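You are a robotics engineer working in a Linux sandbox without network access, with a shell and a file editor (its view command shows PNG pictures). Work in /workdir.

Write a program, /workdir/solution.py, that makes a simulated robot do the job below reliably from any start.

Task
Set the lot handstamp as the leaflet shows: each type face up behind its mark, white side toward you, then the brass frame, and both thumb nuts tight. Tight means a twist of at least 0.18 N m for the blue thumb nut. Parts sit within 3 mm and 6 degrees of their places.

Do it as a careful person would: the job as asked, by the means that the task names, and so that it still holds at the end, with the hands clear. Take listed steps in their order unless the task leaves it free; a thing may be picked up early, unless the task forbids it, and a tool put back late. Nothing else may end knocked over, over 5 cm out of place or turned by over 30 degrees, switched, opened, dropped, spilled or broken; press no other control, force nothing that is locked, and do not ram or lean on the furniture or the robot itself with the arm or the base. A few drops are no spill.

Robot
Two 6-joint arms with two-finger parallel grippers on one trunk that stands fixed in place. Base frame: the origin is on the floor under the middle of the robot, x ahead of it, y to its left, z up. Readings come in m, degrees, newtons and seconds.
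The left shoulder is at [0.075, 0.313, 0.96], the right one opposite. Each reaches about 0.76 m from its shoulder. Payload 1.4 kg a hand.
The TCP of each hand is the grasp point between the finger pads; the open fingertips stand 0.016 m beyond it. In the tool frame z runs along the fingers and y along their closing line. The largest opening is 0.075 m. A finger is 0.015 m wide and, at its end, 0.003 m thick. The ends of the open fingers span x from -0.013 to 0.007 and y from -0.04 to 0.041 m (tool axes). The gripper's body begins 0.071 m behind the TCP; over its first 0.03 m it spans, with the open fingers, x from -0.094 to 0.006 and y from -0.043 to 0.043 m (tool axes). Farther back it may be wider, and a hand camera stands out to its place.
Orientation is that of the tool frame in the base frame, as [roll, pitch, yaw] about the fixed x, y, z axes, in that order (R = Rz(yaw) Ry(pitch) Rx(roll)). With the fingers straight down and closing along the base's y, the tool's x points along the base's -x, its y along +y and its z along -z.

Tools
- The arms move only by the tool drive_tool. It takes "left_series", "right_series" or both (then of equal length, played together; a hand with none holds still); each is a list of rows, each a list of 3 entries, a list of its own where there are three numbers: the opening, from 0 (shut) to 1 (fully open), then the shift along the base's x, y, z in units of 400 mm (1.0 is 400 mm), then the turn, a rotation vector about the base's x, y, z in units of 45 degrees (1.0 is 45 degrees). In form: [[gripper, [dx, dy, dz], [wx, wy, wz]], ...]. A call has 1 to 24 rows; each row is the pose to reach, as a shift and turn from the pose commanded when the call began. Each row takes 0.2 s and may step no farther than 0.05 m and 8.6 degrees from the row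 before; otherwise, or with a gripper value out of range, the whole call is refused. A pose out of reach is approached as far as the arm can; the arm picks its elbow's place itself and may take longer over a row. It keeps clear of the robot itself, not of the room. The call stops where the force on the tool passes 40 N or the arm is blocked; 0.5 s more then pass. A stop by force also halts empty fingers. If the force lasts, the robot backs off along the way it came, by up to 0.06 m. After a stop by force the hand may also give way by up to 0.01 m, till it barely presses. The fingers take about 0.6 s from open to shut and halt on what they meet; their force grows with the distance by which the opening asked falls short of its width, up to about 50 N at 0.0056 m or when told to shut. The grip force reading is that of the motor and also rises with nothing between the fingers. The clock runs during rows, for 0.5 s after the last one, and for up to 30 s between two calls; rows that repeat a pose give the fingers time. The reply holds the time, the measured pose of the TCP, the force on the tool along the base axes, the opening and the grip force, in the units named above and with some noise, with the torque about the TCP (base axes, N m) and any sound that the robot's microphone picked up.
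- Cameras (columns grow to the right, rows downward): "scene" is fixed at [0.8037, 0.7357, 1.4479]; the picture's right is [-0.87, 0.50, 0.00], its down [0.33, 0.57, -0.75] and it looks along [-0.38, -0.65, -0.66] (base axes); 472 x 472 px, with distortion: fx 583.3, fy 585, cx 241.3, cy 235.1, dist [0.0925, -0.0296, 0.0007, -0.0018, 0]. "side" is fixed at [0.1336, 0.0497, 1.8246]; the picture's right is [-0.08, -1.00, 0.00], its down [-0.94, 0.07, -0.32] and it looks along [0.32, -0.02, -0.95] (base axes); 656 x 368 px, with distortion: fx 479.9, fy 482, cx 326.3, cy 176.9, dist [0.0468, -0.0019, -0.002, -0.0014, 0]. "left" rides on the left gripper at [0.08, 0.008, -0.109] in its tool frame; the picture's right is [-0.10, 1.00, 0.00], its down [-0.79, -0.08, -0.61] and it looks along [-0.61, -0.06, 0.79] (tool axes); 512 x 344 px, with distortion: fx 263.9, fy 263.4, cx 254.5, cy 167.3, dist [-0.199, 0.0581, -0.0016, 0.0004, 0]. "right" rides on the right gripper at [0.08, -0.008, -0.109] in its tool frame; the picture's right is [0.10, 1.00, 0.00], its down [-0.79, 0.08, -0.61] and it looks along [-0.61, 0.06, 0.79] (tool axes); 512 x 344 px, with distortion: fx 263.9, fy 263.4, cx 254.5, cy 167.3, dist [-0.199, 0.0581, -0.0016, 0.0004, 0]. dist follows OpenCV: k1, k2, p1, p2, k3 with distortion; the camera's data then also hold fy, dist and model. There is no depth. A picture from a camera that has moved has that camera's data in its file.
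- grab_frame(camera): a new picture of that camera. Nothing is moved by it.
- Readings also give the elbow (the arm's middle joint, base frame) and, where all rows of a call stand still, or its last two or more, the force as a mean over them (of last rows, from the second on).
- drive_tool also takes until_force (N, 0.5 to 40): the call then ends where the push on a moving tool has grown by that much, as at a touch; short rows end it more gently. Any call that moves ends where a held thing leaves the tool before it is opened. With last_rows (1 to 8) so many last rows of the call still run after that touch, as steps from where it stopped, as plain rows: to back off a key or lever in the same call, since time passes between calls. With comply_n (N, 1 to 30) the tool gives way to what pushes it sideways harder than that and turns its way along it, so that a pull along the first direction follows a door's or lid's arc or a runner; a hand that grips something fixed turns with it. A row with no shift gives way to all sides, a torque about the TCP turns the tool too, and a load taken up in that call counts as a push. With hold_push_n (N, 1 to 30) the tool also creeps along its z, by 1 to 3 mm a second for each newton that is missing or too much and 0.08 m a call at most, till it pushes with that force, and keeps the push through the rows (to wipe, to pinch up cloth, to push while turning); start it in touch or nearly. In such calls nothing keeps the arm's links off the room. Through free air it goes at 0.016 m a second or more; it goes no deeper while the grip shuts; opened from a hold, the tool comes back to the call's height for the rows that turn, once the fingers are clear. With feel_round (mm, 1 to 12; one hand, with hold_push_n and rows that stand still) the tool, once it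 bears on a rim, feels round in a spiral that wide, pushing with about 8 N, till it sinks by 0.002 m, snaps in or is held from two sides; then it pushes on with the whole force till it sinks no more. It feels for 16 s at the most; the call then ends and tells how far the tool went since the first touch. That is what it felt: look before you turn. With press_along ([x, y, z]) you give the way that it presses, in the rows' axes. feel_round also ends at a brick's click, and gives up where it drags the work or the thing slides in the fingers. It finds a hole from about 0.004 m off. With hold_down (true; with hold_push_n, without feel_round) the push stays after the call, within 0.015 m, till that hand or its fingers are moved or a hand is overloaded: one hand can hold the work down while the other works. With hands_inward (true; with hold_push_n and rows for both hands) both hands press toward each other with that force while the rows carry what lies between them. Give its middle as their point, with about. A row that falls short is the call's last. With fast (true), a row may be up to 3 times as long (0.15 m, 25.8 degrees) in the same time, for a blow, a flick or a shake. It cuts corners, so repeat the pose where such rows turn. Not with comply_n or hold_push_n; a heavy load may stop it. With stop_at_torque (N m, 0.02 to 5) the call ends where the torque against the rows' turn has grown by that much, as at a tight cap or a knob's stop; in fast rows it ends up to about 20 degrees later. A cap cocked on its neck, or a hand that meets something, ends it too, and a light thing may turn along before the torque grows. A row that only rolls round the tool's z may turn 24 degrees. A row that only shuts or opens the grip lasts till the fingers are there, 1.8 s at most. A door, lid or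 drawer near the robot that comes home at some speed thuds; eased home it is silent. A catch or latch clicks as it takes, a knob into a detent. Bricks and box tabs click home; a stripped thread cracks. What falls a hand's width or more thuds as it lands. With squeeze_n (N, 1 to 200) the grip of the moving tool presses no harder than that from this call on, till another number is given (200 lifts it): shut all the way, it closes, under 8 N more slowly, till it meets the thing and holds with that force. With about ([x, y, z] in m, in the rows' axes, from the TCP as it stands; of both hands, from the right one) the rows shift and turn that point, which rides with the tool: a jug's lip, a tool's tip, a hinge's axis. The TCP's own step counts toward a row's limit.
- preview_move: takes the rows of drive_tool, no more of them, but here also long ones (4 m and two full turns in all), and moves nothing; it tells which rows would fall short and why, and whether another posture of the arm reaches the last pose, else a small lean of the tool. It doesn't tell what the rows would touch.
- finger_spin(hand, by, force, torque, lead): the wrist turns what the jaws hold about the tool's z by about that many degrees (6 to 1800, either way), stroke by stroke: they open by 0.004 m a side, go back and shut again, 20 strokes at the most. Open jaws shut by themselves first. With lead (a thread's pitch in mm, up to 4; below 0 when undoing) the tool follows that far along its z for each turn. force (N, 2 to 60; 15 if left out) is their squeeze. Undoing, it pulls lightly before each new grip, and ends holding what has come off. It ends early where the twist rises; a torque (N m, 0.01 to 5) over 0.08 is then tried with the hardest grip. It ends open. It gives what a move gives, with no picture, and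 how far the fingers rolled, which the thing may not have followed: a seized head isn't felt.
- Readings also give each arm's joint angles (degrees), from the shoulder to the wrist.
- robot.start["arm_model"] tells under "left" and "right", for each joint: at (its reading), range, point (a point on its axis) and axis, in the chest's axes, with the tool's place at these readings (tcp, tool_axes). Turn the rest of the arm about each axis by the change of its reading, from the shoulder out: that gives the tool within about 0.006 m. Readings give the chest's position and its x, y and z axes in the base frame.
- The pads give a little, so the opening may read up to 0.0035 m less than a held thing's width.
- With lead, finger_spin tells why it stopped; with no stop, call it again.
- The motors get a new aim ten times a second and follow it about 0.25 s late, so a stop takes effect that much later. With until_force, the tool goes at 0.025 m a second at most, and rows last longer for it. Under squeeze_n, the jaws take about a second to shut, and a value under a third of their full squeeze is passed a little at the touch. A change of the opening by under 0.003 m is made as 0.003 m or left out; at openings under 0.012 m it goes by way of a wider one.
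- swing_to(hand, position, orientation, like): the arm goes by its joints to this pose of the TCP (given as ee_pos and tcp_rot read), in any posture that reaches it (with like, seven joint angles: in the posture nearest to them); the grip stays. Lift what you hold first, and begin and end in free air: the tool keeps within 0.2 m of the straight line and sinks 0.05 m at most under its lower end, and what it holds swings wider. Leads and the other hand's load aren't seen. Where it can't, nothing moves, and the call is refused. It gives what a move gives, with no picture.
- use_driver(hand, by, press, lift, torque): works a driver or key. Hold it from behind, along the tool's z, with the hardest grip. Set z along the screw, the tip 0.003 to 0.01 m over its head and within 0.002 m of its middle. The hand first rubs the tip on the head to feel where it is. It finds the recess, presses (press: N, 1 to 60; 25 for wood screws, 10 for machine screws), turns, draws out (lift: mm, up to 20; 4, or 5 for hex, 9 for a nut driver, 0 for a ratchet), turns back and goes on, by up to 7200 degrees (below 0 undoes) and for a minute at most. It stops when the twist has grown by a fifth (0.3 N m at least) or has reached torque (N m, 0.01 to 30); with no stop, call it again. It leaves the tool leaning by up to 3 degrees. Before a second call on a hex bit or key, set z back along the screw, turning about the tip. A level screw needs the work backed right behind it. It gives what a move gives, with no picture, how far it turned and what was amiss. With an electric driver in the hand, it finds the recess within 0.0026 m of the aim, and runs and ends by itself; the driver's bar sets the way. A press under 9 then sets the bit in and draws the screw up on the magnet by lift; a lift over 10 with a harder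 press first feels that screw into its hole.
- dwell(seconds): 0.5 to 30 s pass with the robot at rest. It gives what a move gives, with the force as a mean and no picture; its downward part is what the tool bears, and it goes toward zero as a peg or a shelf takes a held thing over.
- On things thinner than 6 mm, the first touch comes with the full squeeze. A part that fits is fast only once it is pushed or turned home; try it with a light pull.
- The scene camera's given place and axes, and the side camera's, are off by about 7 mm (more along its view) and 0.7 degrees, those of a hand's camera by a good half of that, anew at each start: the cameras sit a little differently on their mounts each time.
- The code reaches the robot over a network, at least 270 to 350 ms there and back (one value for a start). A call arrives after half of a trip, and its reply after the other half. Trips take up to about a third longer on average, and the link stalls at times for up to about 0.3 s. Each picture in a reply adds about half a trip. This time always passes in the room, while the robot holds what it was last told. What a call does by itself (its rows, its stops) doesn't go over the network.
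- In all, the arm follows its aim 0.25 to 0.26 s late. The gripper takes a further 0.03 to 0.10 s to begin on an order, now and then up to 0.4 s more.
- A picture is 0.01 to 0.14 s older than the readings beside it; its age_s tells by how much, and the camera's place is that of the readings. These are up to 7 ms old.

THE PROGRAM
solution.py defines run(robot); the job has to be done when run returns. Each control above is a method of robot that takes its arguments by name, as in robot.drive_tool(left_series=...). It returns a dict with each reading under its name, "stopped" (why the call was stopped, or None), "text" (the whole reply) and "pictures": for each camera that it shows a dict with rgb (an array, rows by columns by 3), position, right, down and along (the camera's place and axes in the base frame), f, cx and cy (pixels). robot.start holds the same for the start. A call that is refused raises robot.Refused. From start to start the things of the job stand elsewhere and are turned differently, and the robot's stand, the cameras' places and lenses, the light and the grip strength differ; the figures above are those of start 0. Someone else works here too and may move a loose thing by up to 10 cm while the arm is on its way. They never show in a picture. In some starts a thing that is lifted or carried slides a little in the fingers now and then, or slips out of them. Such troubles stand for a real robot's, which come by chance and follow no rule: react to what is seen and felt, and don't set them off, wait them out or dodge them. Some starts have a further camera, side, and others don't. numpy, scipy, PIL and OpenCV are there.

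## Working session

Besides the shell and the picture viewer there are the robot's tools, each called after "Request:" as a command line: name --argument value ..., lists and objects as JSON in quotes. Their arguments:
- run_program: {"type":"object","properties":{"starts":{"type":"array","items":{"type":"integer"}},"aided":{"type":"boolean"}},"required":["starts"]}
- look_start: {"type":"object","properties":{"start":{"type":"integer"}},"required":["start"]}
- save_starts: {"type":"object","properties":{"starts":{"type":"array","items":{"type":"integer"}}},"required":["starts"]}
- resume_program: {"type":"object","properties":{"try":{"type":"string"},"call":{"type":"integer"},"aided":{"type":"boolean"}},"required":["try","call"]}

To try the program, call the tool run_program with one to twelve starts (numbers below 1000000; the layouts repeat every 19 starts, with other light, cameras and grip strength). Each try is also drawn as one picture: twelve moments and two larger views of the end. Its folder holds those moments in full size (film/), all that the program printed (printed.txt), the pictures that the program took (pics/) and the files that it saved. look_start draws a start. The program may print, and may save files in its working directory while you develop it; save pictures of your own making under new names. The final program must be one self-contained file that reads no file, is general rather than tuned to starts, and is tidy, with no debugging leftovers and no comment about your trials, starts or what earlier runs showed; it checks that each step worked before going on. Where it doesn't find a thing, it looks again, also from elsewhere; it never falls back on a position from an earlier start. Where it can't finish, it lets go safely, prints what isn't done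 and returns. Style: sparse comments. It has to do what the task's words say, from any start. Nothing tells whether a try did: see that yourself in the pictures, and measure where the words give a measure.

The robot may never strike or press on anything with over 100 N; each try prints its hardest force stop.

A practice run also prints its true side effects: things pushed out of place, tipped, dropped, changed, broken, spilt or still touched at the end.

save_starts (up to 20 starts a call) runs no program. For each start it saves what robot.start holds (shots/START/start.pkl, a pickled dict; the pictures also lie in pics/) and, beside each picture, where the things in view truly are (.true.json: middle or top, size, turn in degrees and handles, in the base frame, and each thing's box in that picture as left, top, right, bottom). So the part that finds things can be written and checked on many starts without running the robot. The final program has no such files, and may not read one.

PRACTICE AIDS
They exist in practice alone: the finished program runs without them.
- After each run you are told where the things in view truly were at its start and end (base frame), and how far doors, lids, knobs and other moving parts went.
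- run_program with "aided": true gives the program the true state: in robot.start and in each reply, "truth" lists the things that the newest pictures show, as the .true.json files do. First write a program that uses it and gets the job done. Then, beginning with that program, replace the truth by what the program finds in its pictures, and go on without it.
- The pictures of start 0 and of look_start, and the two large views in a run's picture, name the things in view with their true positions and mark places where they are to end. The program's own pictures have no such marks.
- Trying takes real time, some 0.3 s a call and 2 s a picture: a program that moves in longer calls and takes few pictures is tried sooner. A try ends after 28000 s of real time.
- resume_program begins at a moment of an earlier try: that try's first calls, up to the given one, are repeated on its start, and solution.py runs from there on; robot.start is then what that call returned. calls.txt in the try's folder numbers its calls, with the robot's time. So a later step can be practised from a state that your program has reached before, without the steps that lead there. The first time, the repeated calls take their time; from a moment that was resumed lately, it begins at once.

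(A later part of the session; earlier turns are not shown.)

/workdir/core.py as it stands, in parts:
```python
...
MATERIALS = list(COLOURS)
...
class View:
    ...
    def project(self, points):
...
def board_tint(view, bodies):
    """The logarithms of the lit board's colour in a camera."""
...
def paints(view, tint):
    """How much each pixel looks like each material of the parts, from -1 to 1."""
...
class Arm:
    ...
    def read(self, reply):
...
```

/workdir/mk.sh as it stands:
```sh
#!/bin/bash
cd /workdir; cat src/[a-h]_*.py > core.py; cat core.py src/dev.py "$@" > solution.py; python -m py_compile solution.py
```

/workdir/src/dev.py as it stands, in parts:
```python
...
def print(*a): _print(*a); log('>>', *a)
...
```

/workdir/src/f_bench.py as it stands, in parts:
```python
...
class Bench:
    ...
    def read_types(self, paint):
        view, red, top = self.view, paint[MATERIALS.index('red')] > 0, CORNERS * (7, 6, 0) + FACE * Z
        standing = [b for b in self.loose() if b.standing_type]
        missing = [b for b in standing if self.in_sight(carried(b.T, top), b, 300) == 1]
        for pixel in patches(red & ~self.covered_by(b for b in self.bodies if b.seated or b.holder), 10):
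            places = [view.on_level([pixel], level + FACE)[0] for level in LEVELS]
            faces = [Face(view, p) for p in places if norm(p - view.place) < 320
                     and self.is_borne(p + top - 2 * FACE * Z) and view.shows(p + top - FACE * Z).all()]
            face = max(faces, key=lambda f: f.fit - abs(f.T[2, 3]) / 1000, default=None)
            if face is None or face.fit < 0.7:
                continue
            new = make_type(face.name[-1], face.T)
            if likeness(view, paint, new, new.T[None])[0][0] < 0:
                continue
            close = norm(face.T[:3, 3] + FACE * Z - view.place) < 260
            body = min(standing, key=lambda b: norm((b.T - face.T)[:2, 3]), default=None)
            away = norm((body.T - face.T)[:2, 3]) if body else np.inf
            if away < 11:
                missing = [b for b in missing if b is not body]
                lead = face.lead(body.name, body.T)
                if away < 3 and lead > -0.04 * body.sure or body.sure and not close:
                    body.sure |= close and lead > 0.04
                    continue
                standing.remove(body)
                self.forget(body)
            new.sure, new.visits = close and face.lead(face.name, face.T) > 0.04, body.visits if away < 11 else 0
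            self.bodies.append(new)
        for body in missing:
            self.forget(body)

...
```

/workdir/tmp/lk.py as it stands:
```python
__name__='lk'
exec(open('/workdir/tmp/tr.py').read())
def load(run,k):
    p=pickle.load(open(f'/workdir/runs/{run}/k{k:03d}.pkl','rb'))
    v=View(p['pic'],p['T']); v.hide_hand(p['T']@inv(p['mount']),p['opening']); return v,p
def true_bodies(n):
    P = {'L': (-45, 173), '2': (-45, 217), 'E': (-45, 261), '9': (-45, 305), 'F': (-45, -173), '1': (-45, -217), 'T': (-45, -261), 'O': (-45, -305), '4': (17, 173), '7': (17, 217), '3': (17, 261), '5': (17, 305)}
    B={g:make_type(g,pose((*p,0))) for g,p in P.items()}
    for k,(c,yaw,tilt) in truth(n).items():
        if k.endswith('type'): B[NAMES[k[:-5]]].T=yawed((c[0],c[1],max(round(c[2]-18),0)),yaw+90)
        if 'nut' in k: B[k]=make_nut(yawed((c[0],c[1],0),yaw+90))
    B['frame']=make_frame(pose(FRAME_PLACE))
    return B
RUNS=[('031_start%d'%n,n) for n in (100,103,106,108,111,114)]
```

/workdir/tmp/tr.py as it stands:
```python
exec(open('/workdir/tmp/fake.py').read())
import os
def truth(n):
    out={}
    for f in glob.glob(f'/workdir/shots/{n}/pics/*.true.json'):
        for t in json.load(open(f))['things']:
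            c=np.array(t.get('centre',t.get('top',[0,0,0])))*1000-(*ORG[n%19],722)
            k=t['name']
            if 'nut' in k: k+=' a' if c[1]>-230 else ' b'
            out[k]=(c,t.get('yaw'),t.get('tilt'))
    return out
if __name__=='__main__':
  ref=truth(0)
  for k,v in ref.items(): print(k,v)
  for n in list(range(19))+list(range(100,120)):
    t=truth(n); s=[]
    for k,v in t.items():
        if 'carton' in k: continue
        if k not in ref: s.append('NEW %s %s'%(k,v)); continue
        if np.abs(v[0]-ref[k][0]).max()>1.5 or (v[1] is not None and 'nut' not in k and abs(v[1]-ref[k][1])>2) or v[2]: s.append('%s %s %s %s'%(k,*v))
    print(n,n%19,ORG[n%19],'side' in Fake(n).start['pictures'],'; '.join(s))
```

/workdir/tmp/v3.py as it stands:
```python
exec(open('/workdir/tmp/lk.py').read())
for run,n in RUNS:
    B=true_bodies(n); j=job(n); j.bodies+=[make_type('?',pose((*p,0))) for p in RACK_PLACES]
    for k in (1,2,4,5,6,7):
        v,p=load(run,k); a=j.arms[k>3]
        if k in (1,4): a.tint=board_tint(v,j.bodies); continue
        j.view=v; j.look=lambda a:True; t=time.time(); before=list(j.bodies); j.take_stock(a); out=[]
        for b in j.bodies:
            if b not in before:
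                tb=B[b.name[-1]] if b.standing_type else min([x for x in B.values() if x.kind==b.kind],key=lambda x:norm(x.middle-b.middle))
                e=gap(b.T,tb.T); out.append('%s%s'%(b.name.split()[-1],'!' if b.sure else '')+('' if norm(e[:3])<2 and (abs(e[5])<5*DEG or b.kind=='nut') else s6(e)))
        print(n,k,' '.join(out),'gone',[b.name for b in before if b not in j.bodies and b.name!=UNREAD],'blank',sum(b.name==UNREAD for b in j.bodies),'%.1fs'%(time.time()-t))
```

Request:
run_program --starts '[100,103,108,111]'

```text
start 100: the program ran to its end; ended at 37 s after 21 calls; force stops 0; side effects: none; picture: runs/032_start100/film.png
truly, at the start (base frame, m): figure nine type middle [0.383, 0.205, 0.74], turned -90.0 degrees; figure two type middle [0.383, 0.117, 0.74], turned -90.0 degrees; letter l type middle [0.383, 0.073, 0.74], turned -90.0 degrees; figure three type middle [0.445, 0.161, 0.74], turned -90.0 degrees; figure seven type middle [0.445, 0.117, 0.74], turned -90.0 degrees; figure four type middle [0.445, 0.058, 0.74], turned 176.0 degrees; letter t type middle [0.383, -0.361, 0.74], turned -90.0 degrees; letter o type middle [0.383, -0.405, 0.74], turned -90.0 degrees; brass clamp frame middle [0.543, -0.313, 0.738], turned -90.0 degrees; blue thumb nut middle [0.453, -0.295, 0.728], turned -90.0 degrees; blue thumb nut middle [0.471, -0.35, 0.728], turned -124.0 degrees; packing carton front flap middle [0.47, 0.365, 0.87], turned to 6.0 degrees (shut -90.0, open 60.0); packing carton left flap middle [0.53, 0.45, 0.866], turned to 7.0 degrees (shut -90.0, open 60.0); packing carton right flap middle [0.53, 0.28, 0.866], turned to 5.0 degrees (shut -90.0, open 60.0); packing carton back flap middle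 [0.589, 0.365, 0.87], turned to 4.0 degrees (shut -90.0, open 60.0); packing carton middle [0.53, 0.365, 0.773], turned -90.0 degrees
truly, at the end (base frame, m): figure nine type middle [0.383, 0.205, 0.74], turned -90.0 degrees; figure two type middle [0.383, 0.117, 0.74], turned -90.0 degrees; letter l type middle [0.383, 0.073, 0.74], turned -90.0 degrees; figure three type middle [0.445, 0.161, 0.74], turned -90.0 degrees; figure seven type middle [0.445, 0.117, 0.74], turned -90.0 degrees; figure four type middle [0.445, 0.058, 0.74], turned 176.0 degrees; letter t type middle [0.383, -0.361, 0.74], turned -90.0 degrees; letter o type middle [0.383, -0.405, 0.74], turned -90.0 degrees; brass clamp frame middle [0.543, -0.313, 0.738], turned -90.0 degrees; blue thumb nut middle [0.453, -0.295, 0.728], turned -90.0 degrees; blue thumb nut middle [0.471, -0.35, 0.728], turned -124.0 degrees; handstamp block middle [0.428, -0.1, 0.744], turned -90.0 degrees; stamp board middle [0.494, -0.1, 0.722], turned -90.0 degrees; stamp leaflet middle [0.56, 0.018, 0.867], turned -90.0 degrees; letter f type middle [0.383, -0.273, 0.74], turned -90.0 degrees; figure one type middle [0.383, -0.317, 0.74], turned -90.0 degrees
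truly, parts that move: packing carton front flap turns from -90 (shut) to 60 (open) degrees: 6 at the start, 6 to 6 on the way, 6 at the end; packing carton left flap turns from -90 (shut) to 60 (open) degrees: 7 at the start, 7 to 7 on the way, 7 at the end; packing carton right flap turns from -90 (shut) to 60 (open) degrees: 5 at the start, 5 to 5 on the way, 5 at the end; packing carton back flap turns from -90 (shut) to 60 (open) degrees: 4 at the start, 4 to 4 on the way, 4 at the end
Traceback (most recent call last):
  File "solution.py", line 1997, in run
    try: main(p)
         ~~~~^^^
  File "solution.py", line 2007, in main
    job = Dev(robot); finish(job, job.do)
                      ~~~~~~^^^^^^^^^^^^^
  File "solution.py", line 2003, in finish
    try: stage()
         ~~~~~^^
  File "solution.py", line 1876, in do
    self.persist(self.survey, tries=1)
    ~~~~~~~~~~~~^^^^^^^^^^^^^^^^^^^^^^
  File "solution.py", line 1973, in persist
    finally: log('done', step.__name__, 'clock %.0f cpu %.0f' % (self.robot.last['clock'], time.process_time() - t)); open('trace.txt', 'w').write('\n'.join(TRACE))
                                                                 ~~~~~~~~~~~~~~~^^^^^^^^^
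KeyError: 'clock'

start 103: the program ran to its end; ended at 41 s after 24 calls; force stops 0; side effects: none; picture: runs/032_start103/film.png
truly, at the start (base frame, m): figure nine type middle [0.43, 0.369, 0.74], turned 12.0 degrees; figure two type middle [0.433, 0.267, 0.74], turned -90.0 degrees; letter l type middle [0.433, 0.223, 0.74], turned -90.0 degrees; figure three type middle [0.495, 0.311, 0.74], turned -90.0 degrees; figure seven type middle [0.495, 0.267, 0.74], turned -90.0 degrees; figure four type middle [0.495, 0.223, 0.74], turned -90.0 degrees; letter t type middle [0.433, -0.211, 0.74], turned -90.0 degrees; letter o type middle [0.433, -0.255, 0.74], turned -90.0 degrees; brass clamp frame middle [0.593, -0.163, 0.738], turned -90.0 degrees; blue thumb nut middle [0.503, -0.145, 0.728], turned -90.0 degrees; blue thumb nut middle [0.514, -0.21, 0.728], turned -145.0 degrees; letter e type middle [0.433, 0.311, 0.74], turned -90.0 degrees; stamp leaflet middle [0.61, 0.168, 0.867], turned -90.0 degrees; handstamp block middle [0.478, 0.05, 0.744], turned -90.0 degrees; figure five type middle [0.495, 0.355, 0.74], turned -90.0 degrees; stamp board middle [0.544, 0.05, 0.722], turned -90.0 degrees
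truly, at the end (base frame, m): figure nine type middle [0.43, 0.369, 0.74], turned 12.0 degrees; figure two type middle [0.433, 0.267, 0.74], turned -90.0 degrees; letter l type middle [0.433, 0.223, 0.74], turned -90.0 degrees; figure three type middle [0.495, 0.311, 0.74], turned -90.0 degrees; figure seven type middle [0.495, 0.267, 0.74], turned -90.0 degrees; figure four type middle [0.495, 0.223, 0.74], turned -90.0 degrees; letter t type middle [0.433, -0.211, 0.74], turned -90.0 degrees; letter o type middle [0.433, -0.255, 0.74], turned -90.0 degrees; brass clamp frame middle [0.593, -0.163, 0.738], turned -90.0 degrees; blue thumb nut middle [0.503, -0.145, 0.728], turned -90.0 degrees; blue thumb nut middle [0.514, -0.21, 0.728], turned -145.0 degrees; handstamp block middle [0.478, 0.05, 0.744], turned -90.0 degrees; stamp board middle [0.544, 0.05, 0.722], turned -90.0 degrees; letter f type middle [0.433, -0.123, 0.74], turned -90.0 degrees; stamp leaflet middle [0.61, 0.168, 0.867], turned -90.0 degrees; figure one type middle [0.433, -0.167, 0.74], turned -90.0 degrees
truly, parts that move: packing carton right flap turns from -90 (shut) to 60 (open) degrees: 5 at the start, 5 to 5 on the way, 5 at the end; packing carton front flap turns from -90 (shut) to 60 (open) degrees: 6 at the start, 6 to 6 on the way, 6 at the end; packing carton left flap turns from -90 (shut) to 60 (open) degrees: 7 at the start, 7 to 7 on the way, 7 at the end
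Traceback (most recent call last):
  File "solution.py", line 1997, in run
    try: main(p)
         ~~~~^^^
  File "solution.py", line 2007, in main
    job = Dev(robot); finish(job, job.do)
                      ~~~~~~^^^^^^^^^^^^^
  File "solution.py", line 2003, in finish
    try: stage()
         ~~~~~^^
  File "solution.py", line 1876, in do
    self.persist(self.survey, tries=1)
    ~~~~~~~~~~~~^^^^^^^^^^^^^^^^^^^^^^
  File "solution.py", line 1973, in persist
    finally: log('done', step.__name__, 'clock %.0f cpu %.0f' % (self.robot.last['clock'], time.process_time() - t)); open('trace.txt', 'w').write('\n'.join(TRACE))
                                                                 ~~~~~~~~~~~~~~~^^^^^^^^^
KeyError: 'clock'

start 108: the program ran to its end; ended at 37 s after 21 calls; force stops 0; side effects: none; picture: runs/032_start108/film.png
truly, at the start (base frame, m): figure nine type middle [0.483, 0.355, 0.74], turned -90.0 degrees; figure two type middle [0.483, 0.267, 0.74], turned -90.0 degrees; letter l type middle [0.483, 0.223, 0.74], turned -90.0 degrees; figure three type middle [0.545, 0.311, 0.74], turned -90.0 degrees; figure seven type middle [0.545, 0.267, 0.74], turned -90.0 degrees; figure four type middle [0.545, 0.223, 0.74], turned -90.0 degrees; letter t type middle [0.483, -0.211, 0.74], turned -90.0 degrees; letter o type middle [0.483, -0.264, 0.74], turned 34.0 degrees; brass clamp frame middle [0.643, -0.163, 0.738], turned -90.0 degrees; blue thumb nut middle [0.54, -0.156, 0.728], turned -29.0 degrees; blue thumb nut middle [0.553, -0.215, 0.728], turned -90.0 degrees; packing carton front flap middle [0.57, 0.515, 0.87], turned to 6.0 degrees (shut -90.0, open 60.0); packing carton left flap middle [0.63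, 0.6, 0.866], turned to 7.0 degrees (shut -90.0, open 60.0); packing carton right flap middle [0.63, 0.431, 0.866], turned to 5.0 degrees (shut -90.0, open 60.0); letter e type middle [0.483, 0.311, 0.74], turned -90.0 degrees; figure five type middle [0.545, 0.355, 0.74], turned -90.0 degrees
truly, at the end (base frame, m): figure nine type middle [0.483, 0.355, 0.74], turned -90.0 degrees; figure two type middle [0.483, 0.267, 0.74], turned -90.0 degrees; letter l type middle [0.483, 0.223, 0.74], turned -90.0 degrees; figure three type middle [0.545, 0.311, 0.74], turned -90.0 degrees; figure seven type middle [0.545, 0.267, 0.74], turned -90.0 degrees; figure four type middle [0.545, 0.223, 0.74], turned -90.0 degrees; letter t type middle [0.483, -0.211, 0.74], turned -90.0 degrees; letter o type middle [0.483, -0.264, 0.74], turned 34.0 degrees; brass clamp frame middle [0.643, -0.163, 0.738], turned -90.0 degrees; blue thumb nut middle [0.54, -0.156, 0.728], turned -29.0 degrees; blue thumb nut middle [0.553, -0.215, 0.728], turned -90.0 degrees; handstamp block middle [0.528, 0.05, 0.744], turned -90.0 degrees; stamp board middle [0.594, 0.05, 0.722], turned -90.0 degrees; letter f type middle [0.483, -0.123, 0.74], turned -90.0 degrees; stamp leaflet middle [0.66, 0.168, 0.867], turned -90.0 degrees; figure one type middle [0.483, -0.167, 0.74], turned -90.0 degrees
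truly, parts that move: packing carton front flap turns from -90 (shut) to 60 (open) degrees: 6 at the start, 6 to 6 on the way, 6 at the end; packing carton left flap turns from -90 (shut) to 60 (open) degrees: 7 at the start, 7 to 7 on the way, 7 at the end; packing carton right flap turns from -90 (shut) to 60 (open) degrees: 5 at the start, 5 to 5 on the way, 5 at the end
Traceback (most recent call last):
  File "solution.py", line 1997, in run
    try: main(p)
         ~~~~^^^
  File "solution.py", line 2007, in main
    job = Dev(robot); finish(job, job.do)
                      ~~~~~~^^^^^^^^^^^^^
  File "solution.py", line 2003, in finish
    try: stage()
         ~~~~~^^
  File "solution.py", line 1876, in do
    self.persist(self.survey, tries=1)
    ~~~~~~~~~~~~^^^^^^^^^^^^^^^^^^^^^^
  File "solution.py", line 1973, in persist
    finally: log('done', step.__name__, 'clock %.0f cpu %.0f' % (self.robot.last['clock'], time.process_time() - t)); open('trace.txt', 'w').write('\n'.join(TRACE))
                                                                 ~~~~~~~~~~~~~~~^^^^^^^^^
KeyError: 'clock'

start 111: the program ran to its end; ended at 48 s after 25 calls; force stops 0; side effects: none; picture: runs/032_start111/film.png
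truly, at the start (base frame, m): figure nine type middle [0.483, 0.405, 0.74], turned -90.0 degrees; figure two type middle [0.483, 0.317, 0.74], turned -90.0 degrees; letter l type middle [0.483, 0.257, 0.741], turned 107.0 degrees; figure three type middle [0.545, 0.361, 0.74], turned -90.0 degrees; figure seven type middle [0.545, 0.317, 0.74], turned -90.0 degrees; figure four type middle [0.545, 0.273, 0.74], turned -90.0 degrees; letter t type middle [0.483, -0.161, 0.74], turned -90.0 degrees; letter o type middle [0.483, -0.205, 0.74], turned -90.0 degrees; brass clamp frame middle [0.643, -0.113, 0.738], turned -90.0 degrees; blue thumb nut middle [0.553, -0.095, 0.728], turned -90.0 degrees; blue thumb nut middle [0.545, -0.173, 0.728], turned 131.0 degrees; packing carton front flap middle [0.57, 0.565, 0.87], turned to 6.0 degrees (shut -90.0, open 60.0); letter e type middle [0.483, 0.361, 0.74], turned -90.0 degrees; packing carton left flap middle [0.63, 0.65, 0.866], turned to 7.0 degrees (shut -90.0, open 60.0); packing carton right flap middle [0.63, 0.481, 0.866], turned to 5.0 degrees (shut -90.0, open 60.0); figure five type middle [0.545, 0.405, 0.74], turned -90.0 degrees
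truly, at the end (base frame, m): figure nine type middle [0.483, 0.405, 0.74], turned -90.0 degrees; figure two type middle [0.483, 0.317, 0.74], turned -90.0 degrees; letter l type middle [0.483, 0.257, 0.741], turned 107.0 degrees; figure three type middle [0.545, 0.361, 0.74], turned -90.0 degrees; figure seven type middle [0.545, 0.317, 0.74], turned -90.0 degrees; figure four type middle [0.545, 0.273, 0.74], turned -90.0 degrees; letter t type middle [0.483, -0.161, 0.74], turned -90.0 degrees; letter o type middle [0.483, -0.205, 0.74], turned -90.0 degrees; brass clamp frame middle [0.643, -0.113, 0.738], turned -90.0 degrees; blue thumb nut middle [0.553, -0.095, 0.728], turned -90.0 degrees; blue thumb nut middle [0.545, -0.173, 0.728], turned 131.0 degrees; handstamp block middle [0.528, 0.1, 0.744], turned -90.0 degrees; stamp board middle [0.594, 0.1, 0.722], turned -90.0 degrees; stamp leaflet middle [0.66, 0.218, 0.867], turned -90.0 degrees; letter f type middle [0.483, -0.073, 0.74], turned -90.0 degrees; figure one type middle [0.483, -0.117, 0.74], turned -90.0 degrees
truly, parts that move: packing carton front flap turns from -90 (shut) to 60 (open) degrees: 6 at the start, 6 to 6 on the way, 6 at the end; packing carton left flap turns from -90 (shut) to 60 (open) degrees: 7 at the start, 7 to 7 on the way, 7 at the end; packing carton right flap turns from -90 (shut) to 60 (open) degrees: 5 at the start, 5 to 5 on the way, 5 at the end
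Traceback (most recent call last):
  File "solution.py", line 1997, in run
    try: main(p)
         ~~~~^^^
  File "solution.py", line 2007, in main
    job = Dev(robot); finish(job, job.do)
                      ~~~~~~^^^^^^^^^^^^^
  File "solution.py", line 2003, in finish
    try: stage()
         ~~~~~^^
  File "solution.py", line 1876, in do
    self.persist(self.survey, tries=1)
    ~~~~~~~~~~~~^^^^^^^^^^^^^^^^^^^^^^
  File "solution.py", line 1973, in persist
    finally: log('done', step.__name__, 'clock %.0f cpu %.0f' % (self.robot.last['clock'], time.process_time() - t)); open('trace.txt', 'w').write('\n'.join(TRACE))
                                                                 ~~~~~~~~~~~~~~~^^^^^^^^^
KeyError: 'clock'
```

```bash
cd /workdir; sed -i "s/self.robot.last\['clock'\], time/max(a.reply['clock'] for a in self.arms), time/" src/dev.py; ./mk.sh; cat runs/032_start111/trace.txt | head -30 | cut -c1-330; cat > tmp/v4.py <<'E'
exec(open('/workdir/tmp/lk.py').read())
j=job(103); v,p=load('031_start103',4); tint=board_tint(v,j.bodies); v,p=load('031_start103',7); P=paints(v,tint)
u=v.project(np.array([27,-89.5,50.7])).astype(int); print(u)
ims=[v.rgb[:,:,::-1]]+[np.repeat(((P[MATERIALS.index(m)]+1)*127).astype(np.uint8)[...,None],3,2) for m in ('red','type','brass')]
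ims=[cv2.circle(i.copy(),tuple(u),14,(0,255,0),1)[::-1,::-1] for i in ims]
cv2.imwrite('/workdir/tmp/m.jpg',np.vstack([np.hstack(ims[:2]),np.hstack(ims[2:])]))
E
python tmp/v4.py
```

```text
checkpoint c0 call 0
  view_from [-14.  209.   34.7] 150 (left)
    k001 l t8 0.78 [-0.4 4.8 -4.1 | -3.4 -3.4 2.9] block:88/275 
  view_from [-14.  239.   34.7] 70 (left)
    k002 l t11 0.84 [-0.7 -3.3 0.1 | -0.1 0.3 -0.3] block:89/242 
    k003 l t11 0.85 [0.1 0.1 0.1 | 0.0 0.0 0.0] block:90/242 
   stock +type E[-45.1 260.9 -0.1 | -0.3 0.4 -0.9]! +type 9[-44.8 305.3 -0.1 | -0.2 -0.6 0.3]! +type 2[-45.0 216.9 -0.2 | 0.0 -0.0 -0.1]! +type 5[17.5 305.5 -0.1 | 0.0 -0.4 1.2]! +type 3[17.3 261.1 -0.0 | 0.0 0.1 0.2]! +type L[-44.0 156.5 -0.1 | 0.8 0.8 -163.3]! +type 7[17.1 216.2 -0.0 | -0.2 0.4 -3.5]! +type 4[17.2 173.0 -0.1 |
  view_from [ -45.  -209.    34.7] 150 (right)
    k004 r t26 0.79 [-3.2 -7.9 -9.5 | -0.8 3.5 4.4] block:89/274 
  view_from [ -45.  -239.    34.7] 70 (right)
    k005 r t29 0.81 [-0.0 1.0 0.2 | 0.1 0.1 0.4] block:88/264 
    k006 r t29 0.79 [-0.0 -0.1 -0.1 | -0.0 0.0 -0.0] block:87/264 
   stock +type O[-44.9 -305.5 0.0 | 0.0 0.3 -0.2]! +type F[-44.7 -173.0 -0.4 | -0.3 -0.0 0.7]! +type 1[-44.9 -217.4 -0.2 | -0.8 0.1 0.5]! +type T[-44.7 -261.3 -0.1 | -0.3 -0.2 -0.2]! +thumb nut[17.1 -273.3 -0.1 | -0.1 -0.1 86.4]! +thumb nut[24.9 -195.3 -0.2 | 0.0 -0.3 50.5]! +brass frame[115.1 -250.1 12.0 | 0.0 0.0 2.5]
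  view_from [ 115.1 -250.1   16. ] 110
    k007 r t34 0.47 [-1.9 -3.7 0.0 | -0.7 0.0 0.3] block:90/24 
    k008 r t34 0.59 [0.6 -0.1 -0.3 | 0.1 -0.1 -0.0] block:100/23 
   stock -brass frame[115.1 -250.1 12.0 | 0.0 0.0 2.5] +brass frame[115.1 -212.9 12.0 | -0.0 -0.1 0.4]!
  view_from [ 0.  0. 25.] 60
    k009 l t46 0.80 [-1.7 3.0 -2.3 | 0.4 0.1 0.1] block:97/340 
    k010 l t46 0.86 [-0.0 -0.0 0.0 | 0.0 -0.0 0.0] block:98/335 
>> Traceback (most recent call last):
  File "solution.py", line 1997, in run
    try: main(p)
         ~~~~^^^
  File "solution.py", line 2007, in main
    job = Dev(robot); finish(job, job.do)
                      ~~~~~~^^^^^^^^^^^^^
  File "solution.py", line 2003, in finish
    try: stage()
         ~~~~~^^
[137 141]
```

View /workdir/tmp/m.jpg

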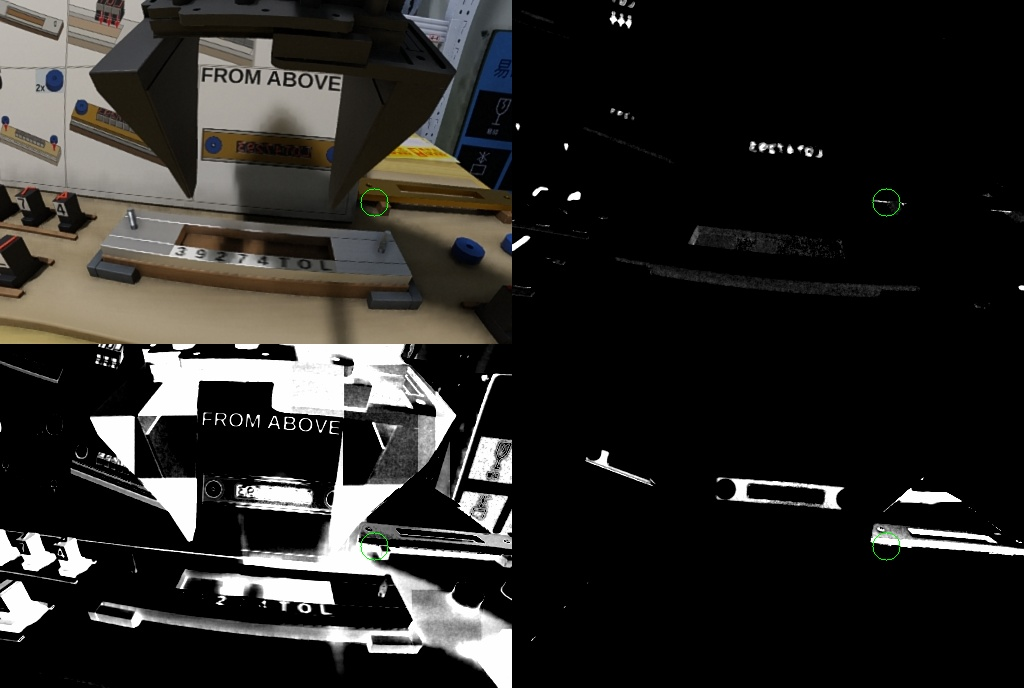

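```bash
cd /workdir; sed -i "s/paint\[MATERIALS.index('red')\] > 0,/paint[MATERIALS.index('red')] > 0.7,/" src/f_bench.py; ./mk.sh; python tmp/v3.py | grep -E " (2|5|7) " | cut -c1-90
```

```text
100 2 E! 9! 2! 3! L! 7! 4! gone [] blank 6 2.7s
100 5 O! 1! F! T! nut nut frame gone [] blank 2 1.9s
100 6  gone [] blank 2 0.2s
100 7  gone [] blank 1 0.9s
103 2 E! 2! 9! 3! L! 7! 4! gone [] blank 5 2.8s
103 5 O! F! 1! T! nut nut frame[0.4 -43.1 0.0 | 0.0 0.0 2.1] gone [] blank 1 2.0s
103 7  gone [] blank 1 1.0s
106 2 E! 2! 9![-0.6 0.1 0.0 | 0.0 0.0 8.0] 5! 3! L! 4! 7! gone [] blank 4 3.1s
106 5 O! F! 1! T! nut nut frame[-0.7 5.6 0.0 | 0.0 0.0 0.4] gone [] blank 0 2.1s
106 7  gone [] blank 0 1.1s
108 2 E! 9! 2! 3! L! 7! gone [] blank 6 2.4s
108 5 O! F! 1! T! nut nut frame gone [] blank 2 2.1s
108 6  gone [] blank 2 0.2s
108 7  gone [] blank 2 0.5s
111 2 E! 9! 2! 3! 5! L! 7! gone [] blank 5 2.6s
111 5 O! F! 1! T! nut nut frame[-1.2 -17.1 0.0 | 0.0 0.0 2.5] gone [] blank 1 1.9s
111 7 4 gone [] blank 0 1.0s
114 2 9![-0.6 -0.3 -0.0 | 0.0 0.0 8.0] 2! 3! L! 7! gone [] blank 6 2.5s
114 5 O! F! 1! T! nut nut frame[-0.2 -2.5 0.0 | -0.0 -0.0 -179.7] gone [] blank 2 2.0s
114 6  gone [] blank 2 0.3s
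114 7 4 gone [] blank 1 1.0s
```

Request:
run_program --starts '[100,111]'

```text
start 100: the program ran to its end; ended at 210 s after 97 calls; force stops 0; side effects: none; picture: runs/033_start100/film.png
truly, at the start (base frame, m): figure nine type middle [0.383, 0.205, 0.74], turned -90.0 degrees; figure two type middle [0.383, 0.117, 0.74], turned -90.0 degrees; letter l type middle [0.383, 0.073, 0.74], turned -90.0 degrees; figure three type middle [0.445, 0.161, 0.74], turned -90.0 degrees; figure seven type middle [0.445, 0.117, 0.74], turned -90.0 degrees; figure four type middle [0.445, 0.058, 0.74], turned 176.0 degrees; letter t type middle [0.383, -0.361, 0.74], turned -90.0 degrees; letter o type middle [0.383, -0.405, 0.74], turned -90.0 degrees; brass clamp frame middle [0.543, -0.313, 0.738], turned -90.0 degrees; blue thumb nut middle [0.453, -0.295, 0.728], turned -90.0 degrees; blue thumb nut middle [0.471, -0.35, 0.728], turned -124.0 degrees; packing carton front flap middle [0.47, 0.365, 0.87], turned to 6.0 degrees (shut -90.0, open 60.0); packing carton left flap middle [0.53, 0.45, 0.866], turned to 7.0 degrees (shut -90.0, open 60.0); packing carton right flap middle [0.53, 0.28, 0.866], turned to 5.0 degrees (shut -90.0, open 60.0); packing carton back flap middle [0.589, 0.365, 0.87], turned to 4.0 degrees (shut -90.0, open 60.0); packing carton middle [0.53, 0.365, 0.773], turned -90.0 degrees
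truly, at the end (base frame, m): figure nine type middle [0.309, -0.068, 0.717], turned -115.0 degrees; figure two type middle [0.383, 0.117, 0.74], turned -90.0 degrees; letter l type middle [0.383, 0.073, 0.74], turned -90.0 degrees; figure three type middle [0.428, -0.051, 0.756], turned -90.0 degrees; figure seven type middle [0.445, 0.117, 0.74], turned -90.0 degrees; figure four type middle [0.445, 0.058, 0.74], turned 176.0 degrees; letter t type middle [0.383, -0.361, 0.74], turned -90.0 degrees; letter o type middle [0.383, -0.405, 0.74], turned -90.0 degrees; brass clamp frame middle [0.543, -0.313, 0.738], turned -90.0 degrees; blue thumb nut middle [0.453, -0.295, 0.728], turned -90.0 degrees; blue thumb nut middle [0.471, -0.35, 0.728], turned -124.0 degrees; handstamp block middle [0.429, -0.099, 0.744], turned -90.0 degrees; stamp board middle [0.494, -0.1, 0.722], turned -90.0 degrees; letter f type middle [0.383, -0.273, 0.74], turned -90.0 degrees; stamp leaflet middle [0.56, 0.018, 0.867], turned -90.0 degrees; letter e type middle [0.383, 0.161, 0.74], turned -90.0 degrees
truly, parts that move: packing carton front flap turns from -90 (shut) to 60 (open) degrees: 6 at the start, 6 to 6 on the way, 6 at the end; packing carton left flap turns from -90 (shut) to 60 (open) degrees: 7 at the start, 7 to 7 on the way, 7 at the end; packing carton right flap turns from -90 (shut) to 60 (open) degrees: 5 at the start, 5 to 5 on the way, 5 at the end; packing carton back flap turns from -90 (shut) to 60 (open) degrees: 4 at the start, 4 to 4 on the way, 4 at the end
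Trouble: the type 9 would not go into the slot
Traceback (most recent call last):
  File "solution.py", line 1997, in run
    try: main(p)
         ~~~~^^^
  File "solution.py", line 2007, in main
    job = Dev(robot); finish(job, job.do)
                      ~~~~~~^^^^^^^^^^^^^
  File "solution.py", line 2003, in finish
    try: stage()
         ~~~~~^^
  File "solution.py", line 1877, in do
    self.set_line()
    ~~~~~~~~~~~~~^^
  File "solution.py", line 1729, in set_line
    self.persist(self.set_type)
    ~~~~~~~~~~~~^^^^^^^^^^^^^^^
  File "solution.py", line 1972, in persist
    try: return super().persist(step, *a, **k)
                ~~~~~~~~~~~~~~~^^^^^^^^^^^^^^^
  File "solution.py", line 1582, in persist
    return step(*arguments)
  File "solution.py", line 1668, in set_type
    arm = self.fetch('type ' + LINE[::side][count], at(0, 0, 0, 0))
  File "solution.py", line 1544, in fetch
    _, arm, grip, spot = self.plan(body, goal)
                         ~~~~~~~~~^^^^^^^^^^^^
  File "solution.py", line 1482, in plan
    cost += reach_costs(arm, tool[None])[0] + room_cost(obstacles, tool, grip)
            ~~~~~~~~~~~^^^^^^^^^^^^^^^^^
  File "solution.py", line 1080, in reach_costs
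    room = arm.joints_for(np.array([tools[downward], shifted(tools[downward], Z * 45)]))[1].min(0)
           ~~~~~~~~~~~~~~^^^^^^^^^^^^^^^^^^^^^^^^^^^^^^^^^^^^^^^^^^^^^^^^^^^^^^^^^^^^^^^
  File "solution.py", line 844, in joints_for
    q, miss = self.inverse(goals, q)
              ~~~~~~~~~~~~^^^^^^^^^^
  File "solution.py", line 828, in inverse
    if np.abs(miss).max() < 0.01:
       ~~~~~~~~~~~~~~~~^^
ValueError: zero-size array to reduction operation maximum which has no identity

start 111: the program ran to its end; ended at 477 s after 277 calls; force stops 0; side effects: none; picture: runs/033_start111/film.png
truly, at the start (base frame, m): figure nine type middle [0.483, 0.405, 0.74], turned -90.0 degrees; figure two type middle [0.483, 0.317, 0.74], turned -90.0 degrees; letter l type middle [0.483, 0.257, 0.741], turned 107.0 degrees; figure three type middle [0.545, 0.361, 0.74], turned -90.0 degrees; figure seven type middle [0.545, 0.317, 0.74], turned -90.0 degrees; figure four type middle [0.545, 0.273, 0.74], turned -90.0 degrees; letter t type middle [0.483, -0.161, 0.74], turned -90.0 degrees; letter o type middle [0.483, -0.205, 0.74], turned -90.0 degrees; brass clamp frame middle [0.643, -0.113, 0.738], turned -90.0 degrees; blue thumb nut middle [0.553, -0.095, 0.728], turned -90.0 degrees; blue thumb nut middle [0.545, -0.173, 0.728], turned 131.0 degrees; packing carton front flap middle [0.57, 0.565, 0.87], turned to 6.0 degrees (shut -90.0, open 60.0); letter e type middle [0.483, 0.361, 0.74], turned -90.0 degrees; packing carton left flap middle [0.63, 0.65, 0.866], turned to 7.0 degrees (shut -90.0, open 60.0); packing carton right flap middle [0.63, 0.481, 0.866], turned to 5.0 degrees (shut -90.0, open 60.0); figure five type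 middle [0.545, 0.405, 0.74], turned -90.0 degrees
truly, at the end (base frame, m): figure nine type middle [0.483, 0.405, 0.74], turned -90.0 degrees; figure two type middle [0.483, 0.317, 0.74], turned -90.0 degrees; letter l type middle [0.483, 0.101, 0.74], turned -90.0 degrees; figure three type middle [0.545, 0.361, 0.74], turned -90.0 degrees; figure seven type middle [0.545, 0.317, 0.74], turned -90.0 degrees; figure four type middle [0.545, 0.273, 0.74], turned -90.0 degrees; letter t type middle [0.483, -0.161, 0.74], turned -90.0 degrees; letter o type middle [0.483, -0.205, 0.74], turned -90.0 degrees; brass clamp frame middle [0.643, -0.113, 0.738], turned -90.0 degrees; blue thumb nut middle [0.553, -0.095, 0.728], turned -90.0 degrees; blue thumb nut middle [0.545, -0.173, 0.728], turned 131.0 degrees; packing carton front flap middle [0.57, 0.565, 0.87], turned to 6.0 degrees (shut -90.0, open 60.0); letter e type middle [0.483, 0.361, 0.74], turned -90.0 degrees; figure five type middle [0.545, 0.405, 0.74], turned -90.0 degrees; packing carton right flap middle [0.63, 0.481, 0.866], turned to 5.0 degrees (shut -90.0, open 60.0)
truly, parts that move: packing carton front flap turns from -90 (shut) to 60 (open) degrees: 6 at the start, 6 to 6 on the way, 6 at the end; packing carton left flap turns from -90 (shut) to 60 (open) degrees: 7 at the start, 7 to 7 on the way, 7 at the end; packing carton right flap turns from -90 (shut) to 60 (open) degrees: 5 at the start, 5 to 5 on the way, 5 at the end
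Trouble: the type L would not go into the slot
Trouble: the type L would not go into the slot
Trouble: stopped in row 5 (left hand): the arm was blocked; the commanded pose is now the measured one
Trouble: the type L would not go into the slot
Trouble: the type L is not where it was
Trouble: the type L is not where it was
Trouble: the type L would not go into the slot
Trouble: the type L would not go into the slot
Stopped: the type L would not go into the slot
Not done: type L, type O, type T, type 4, type 7, type 2, type 9, type 3, brass frame, 2 tight nuts
```

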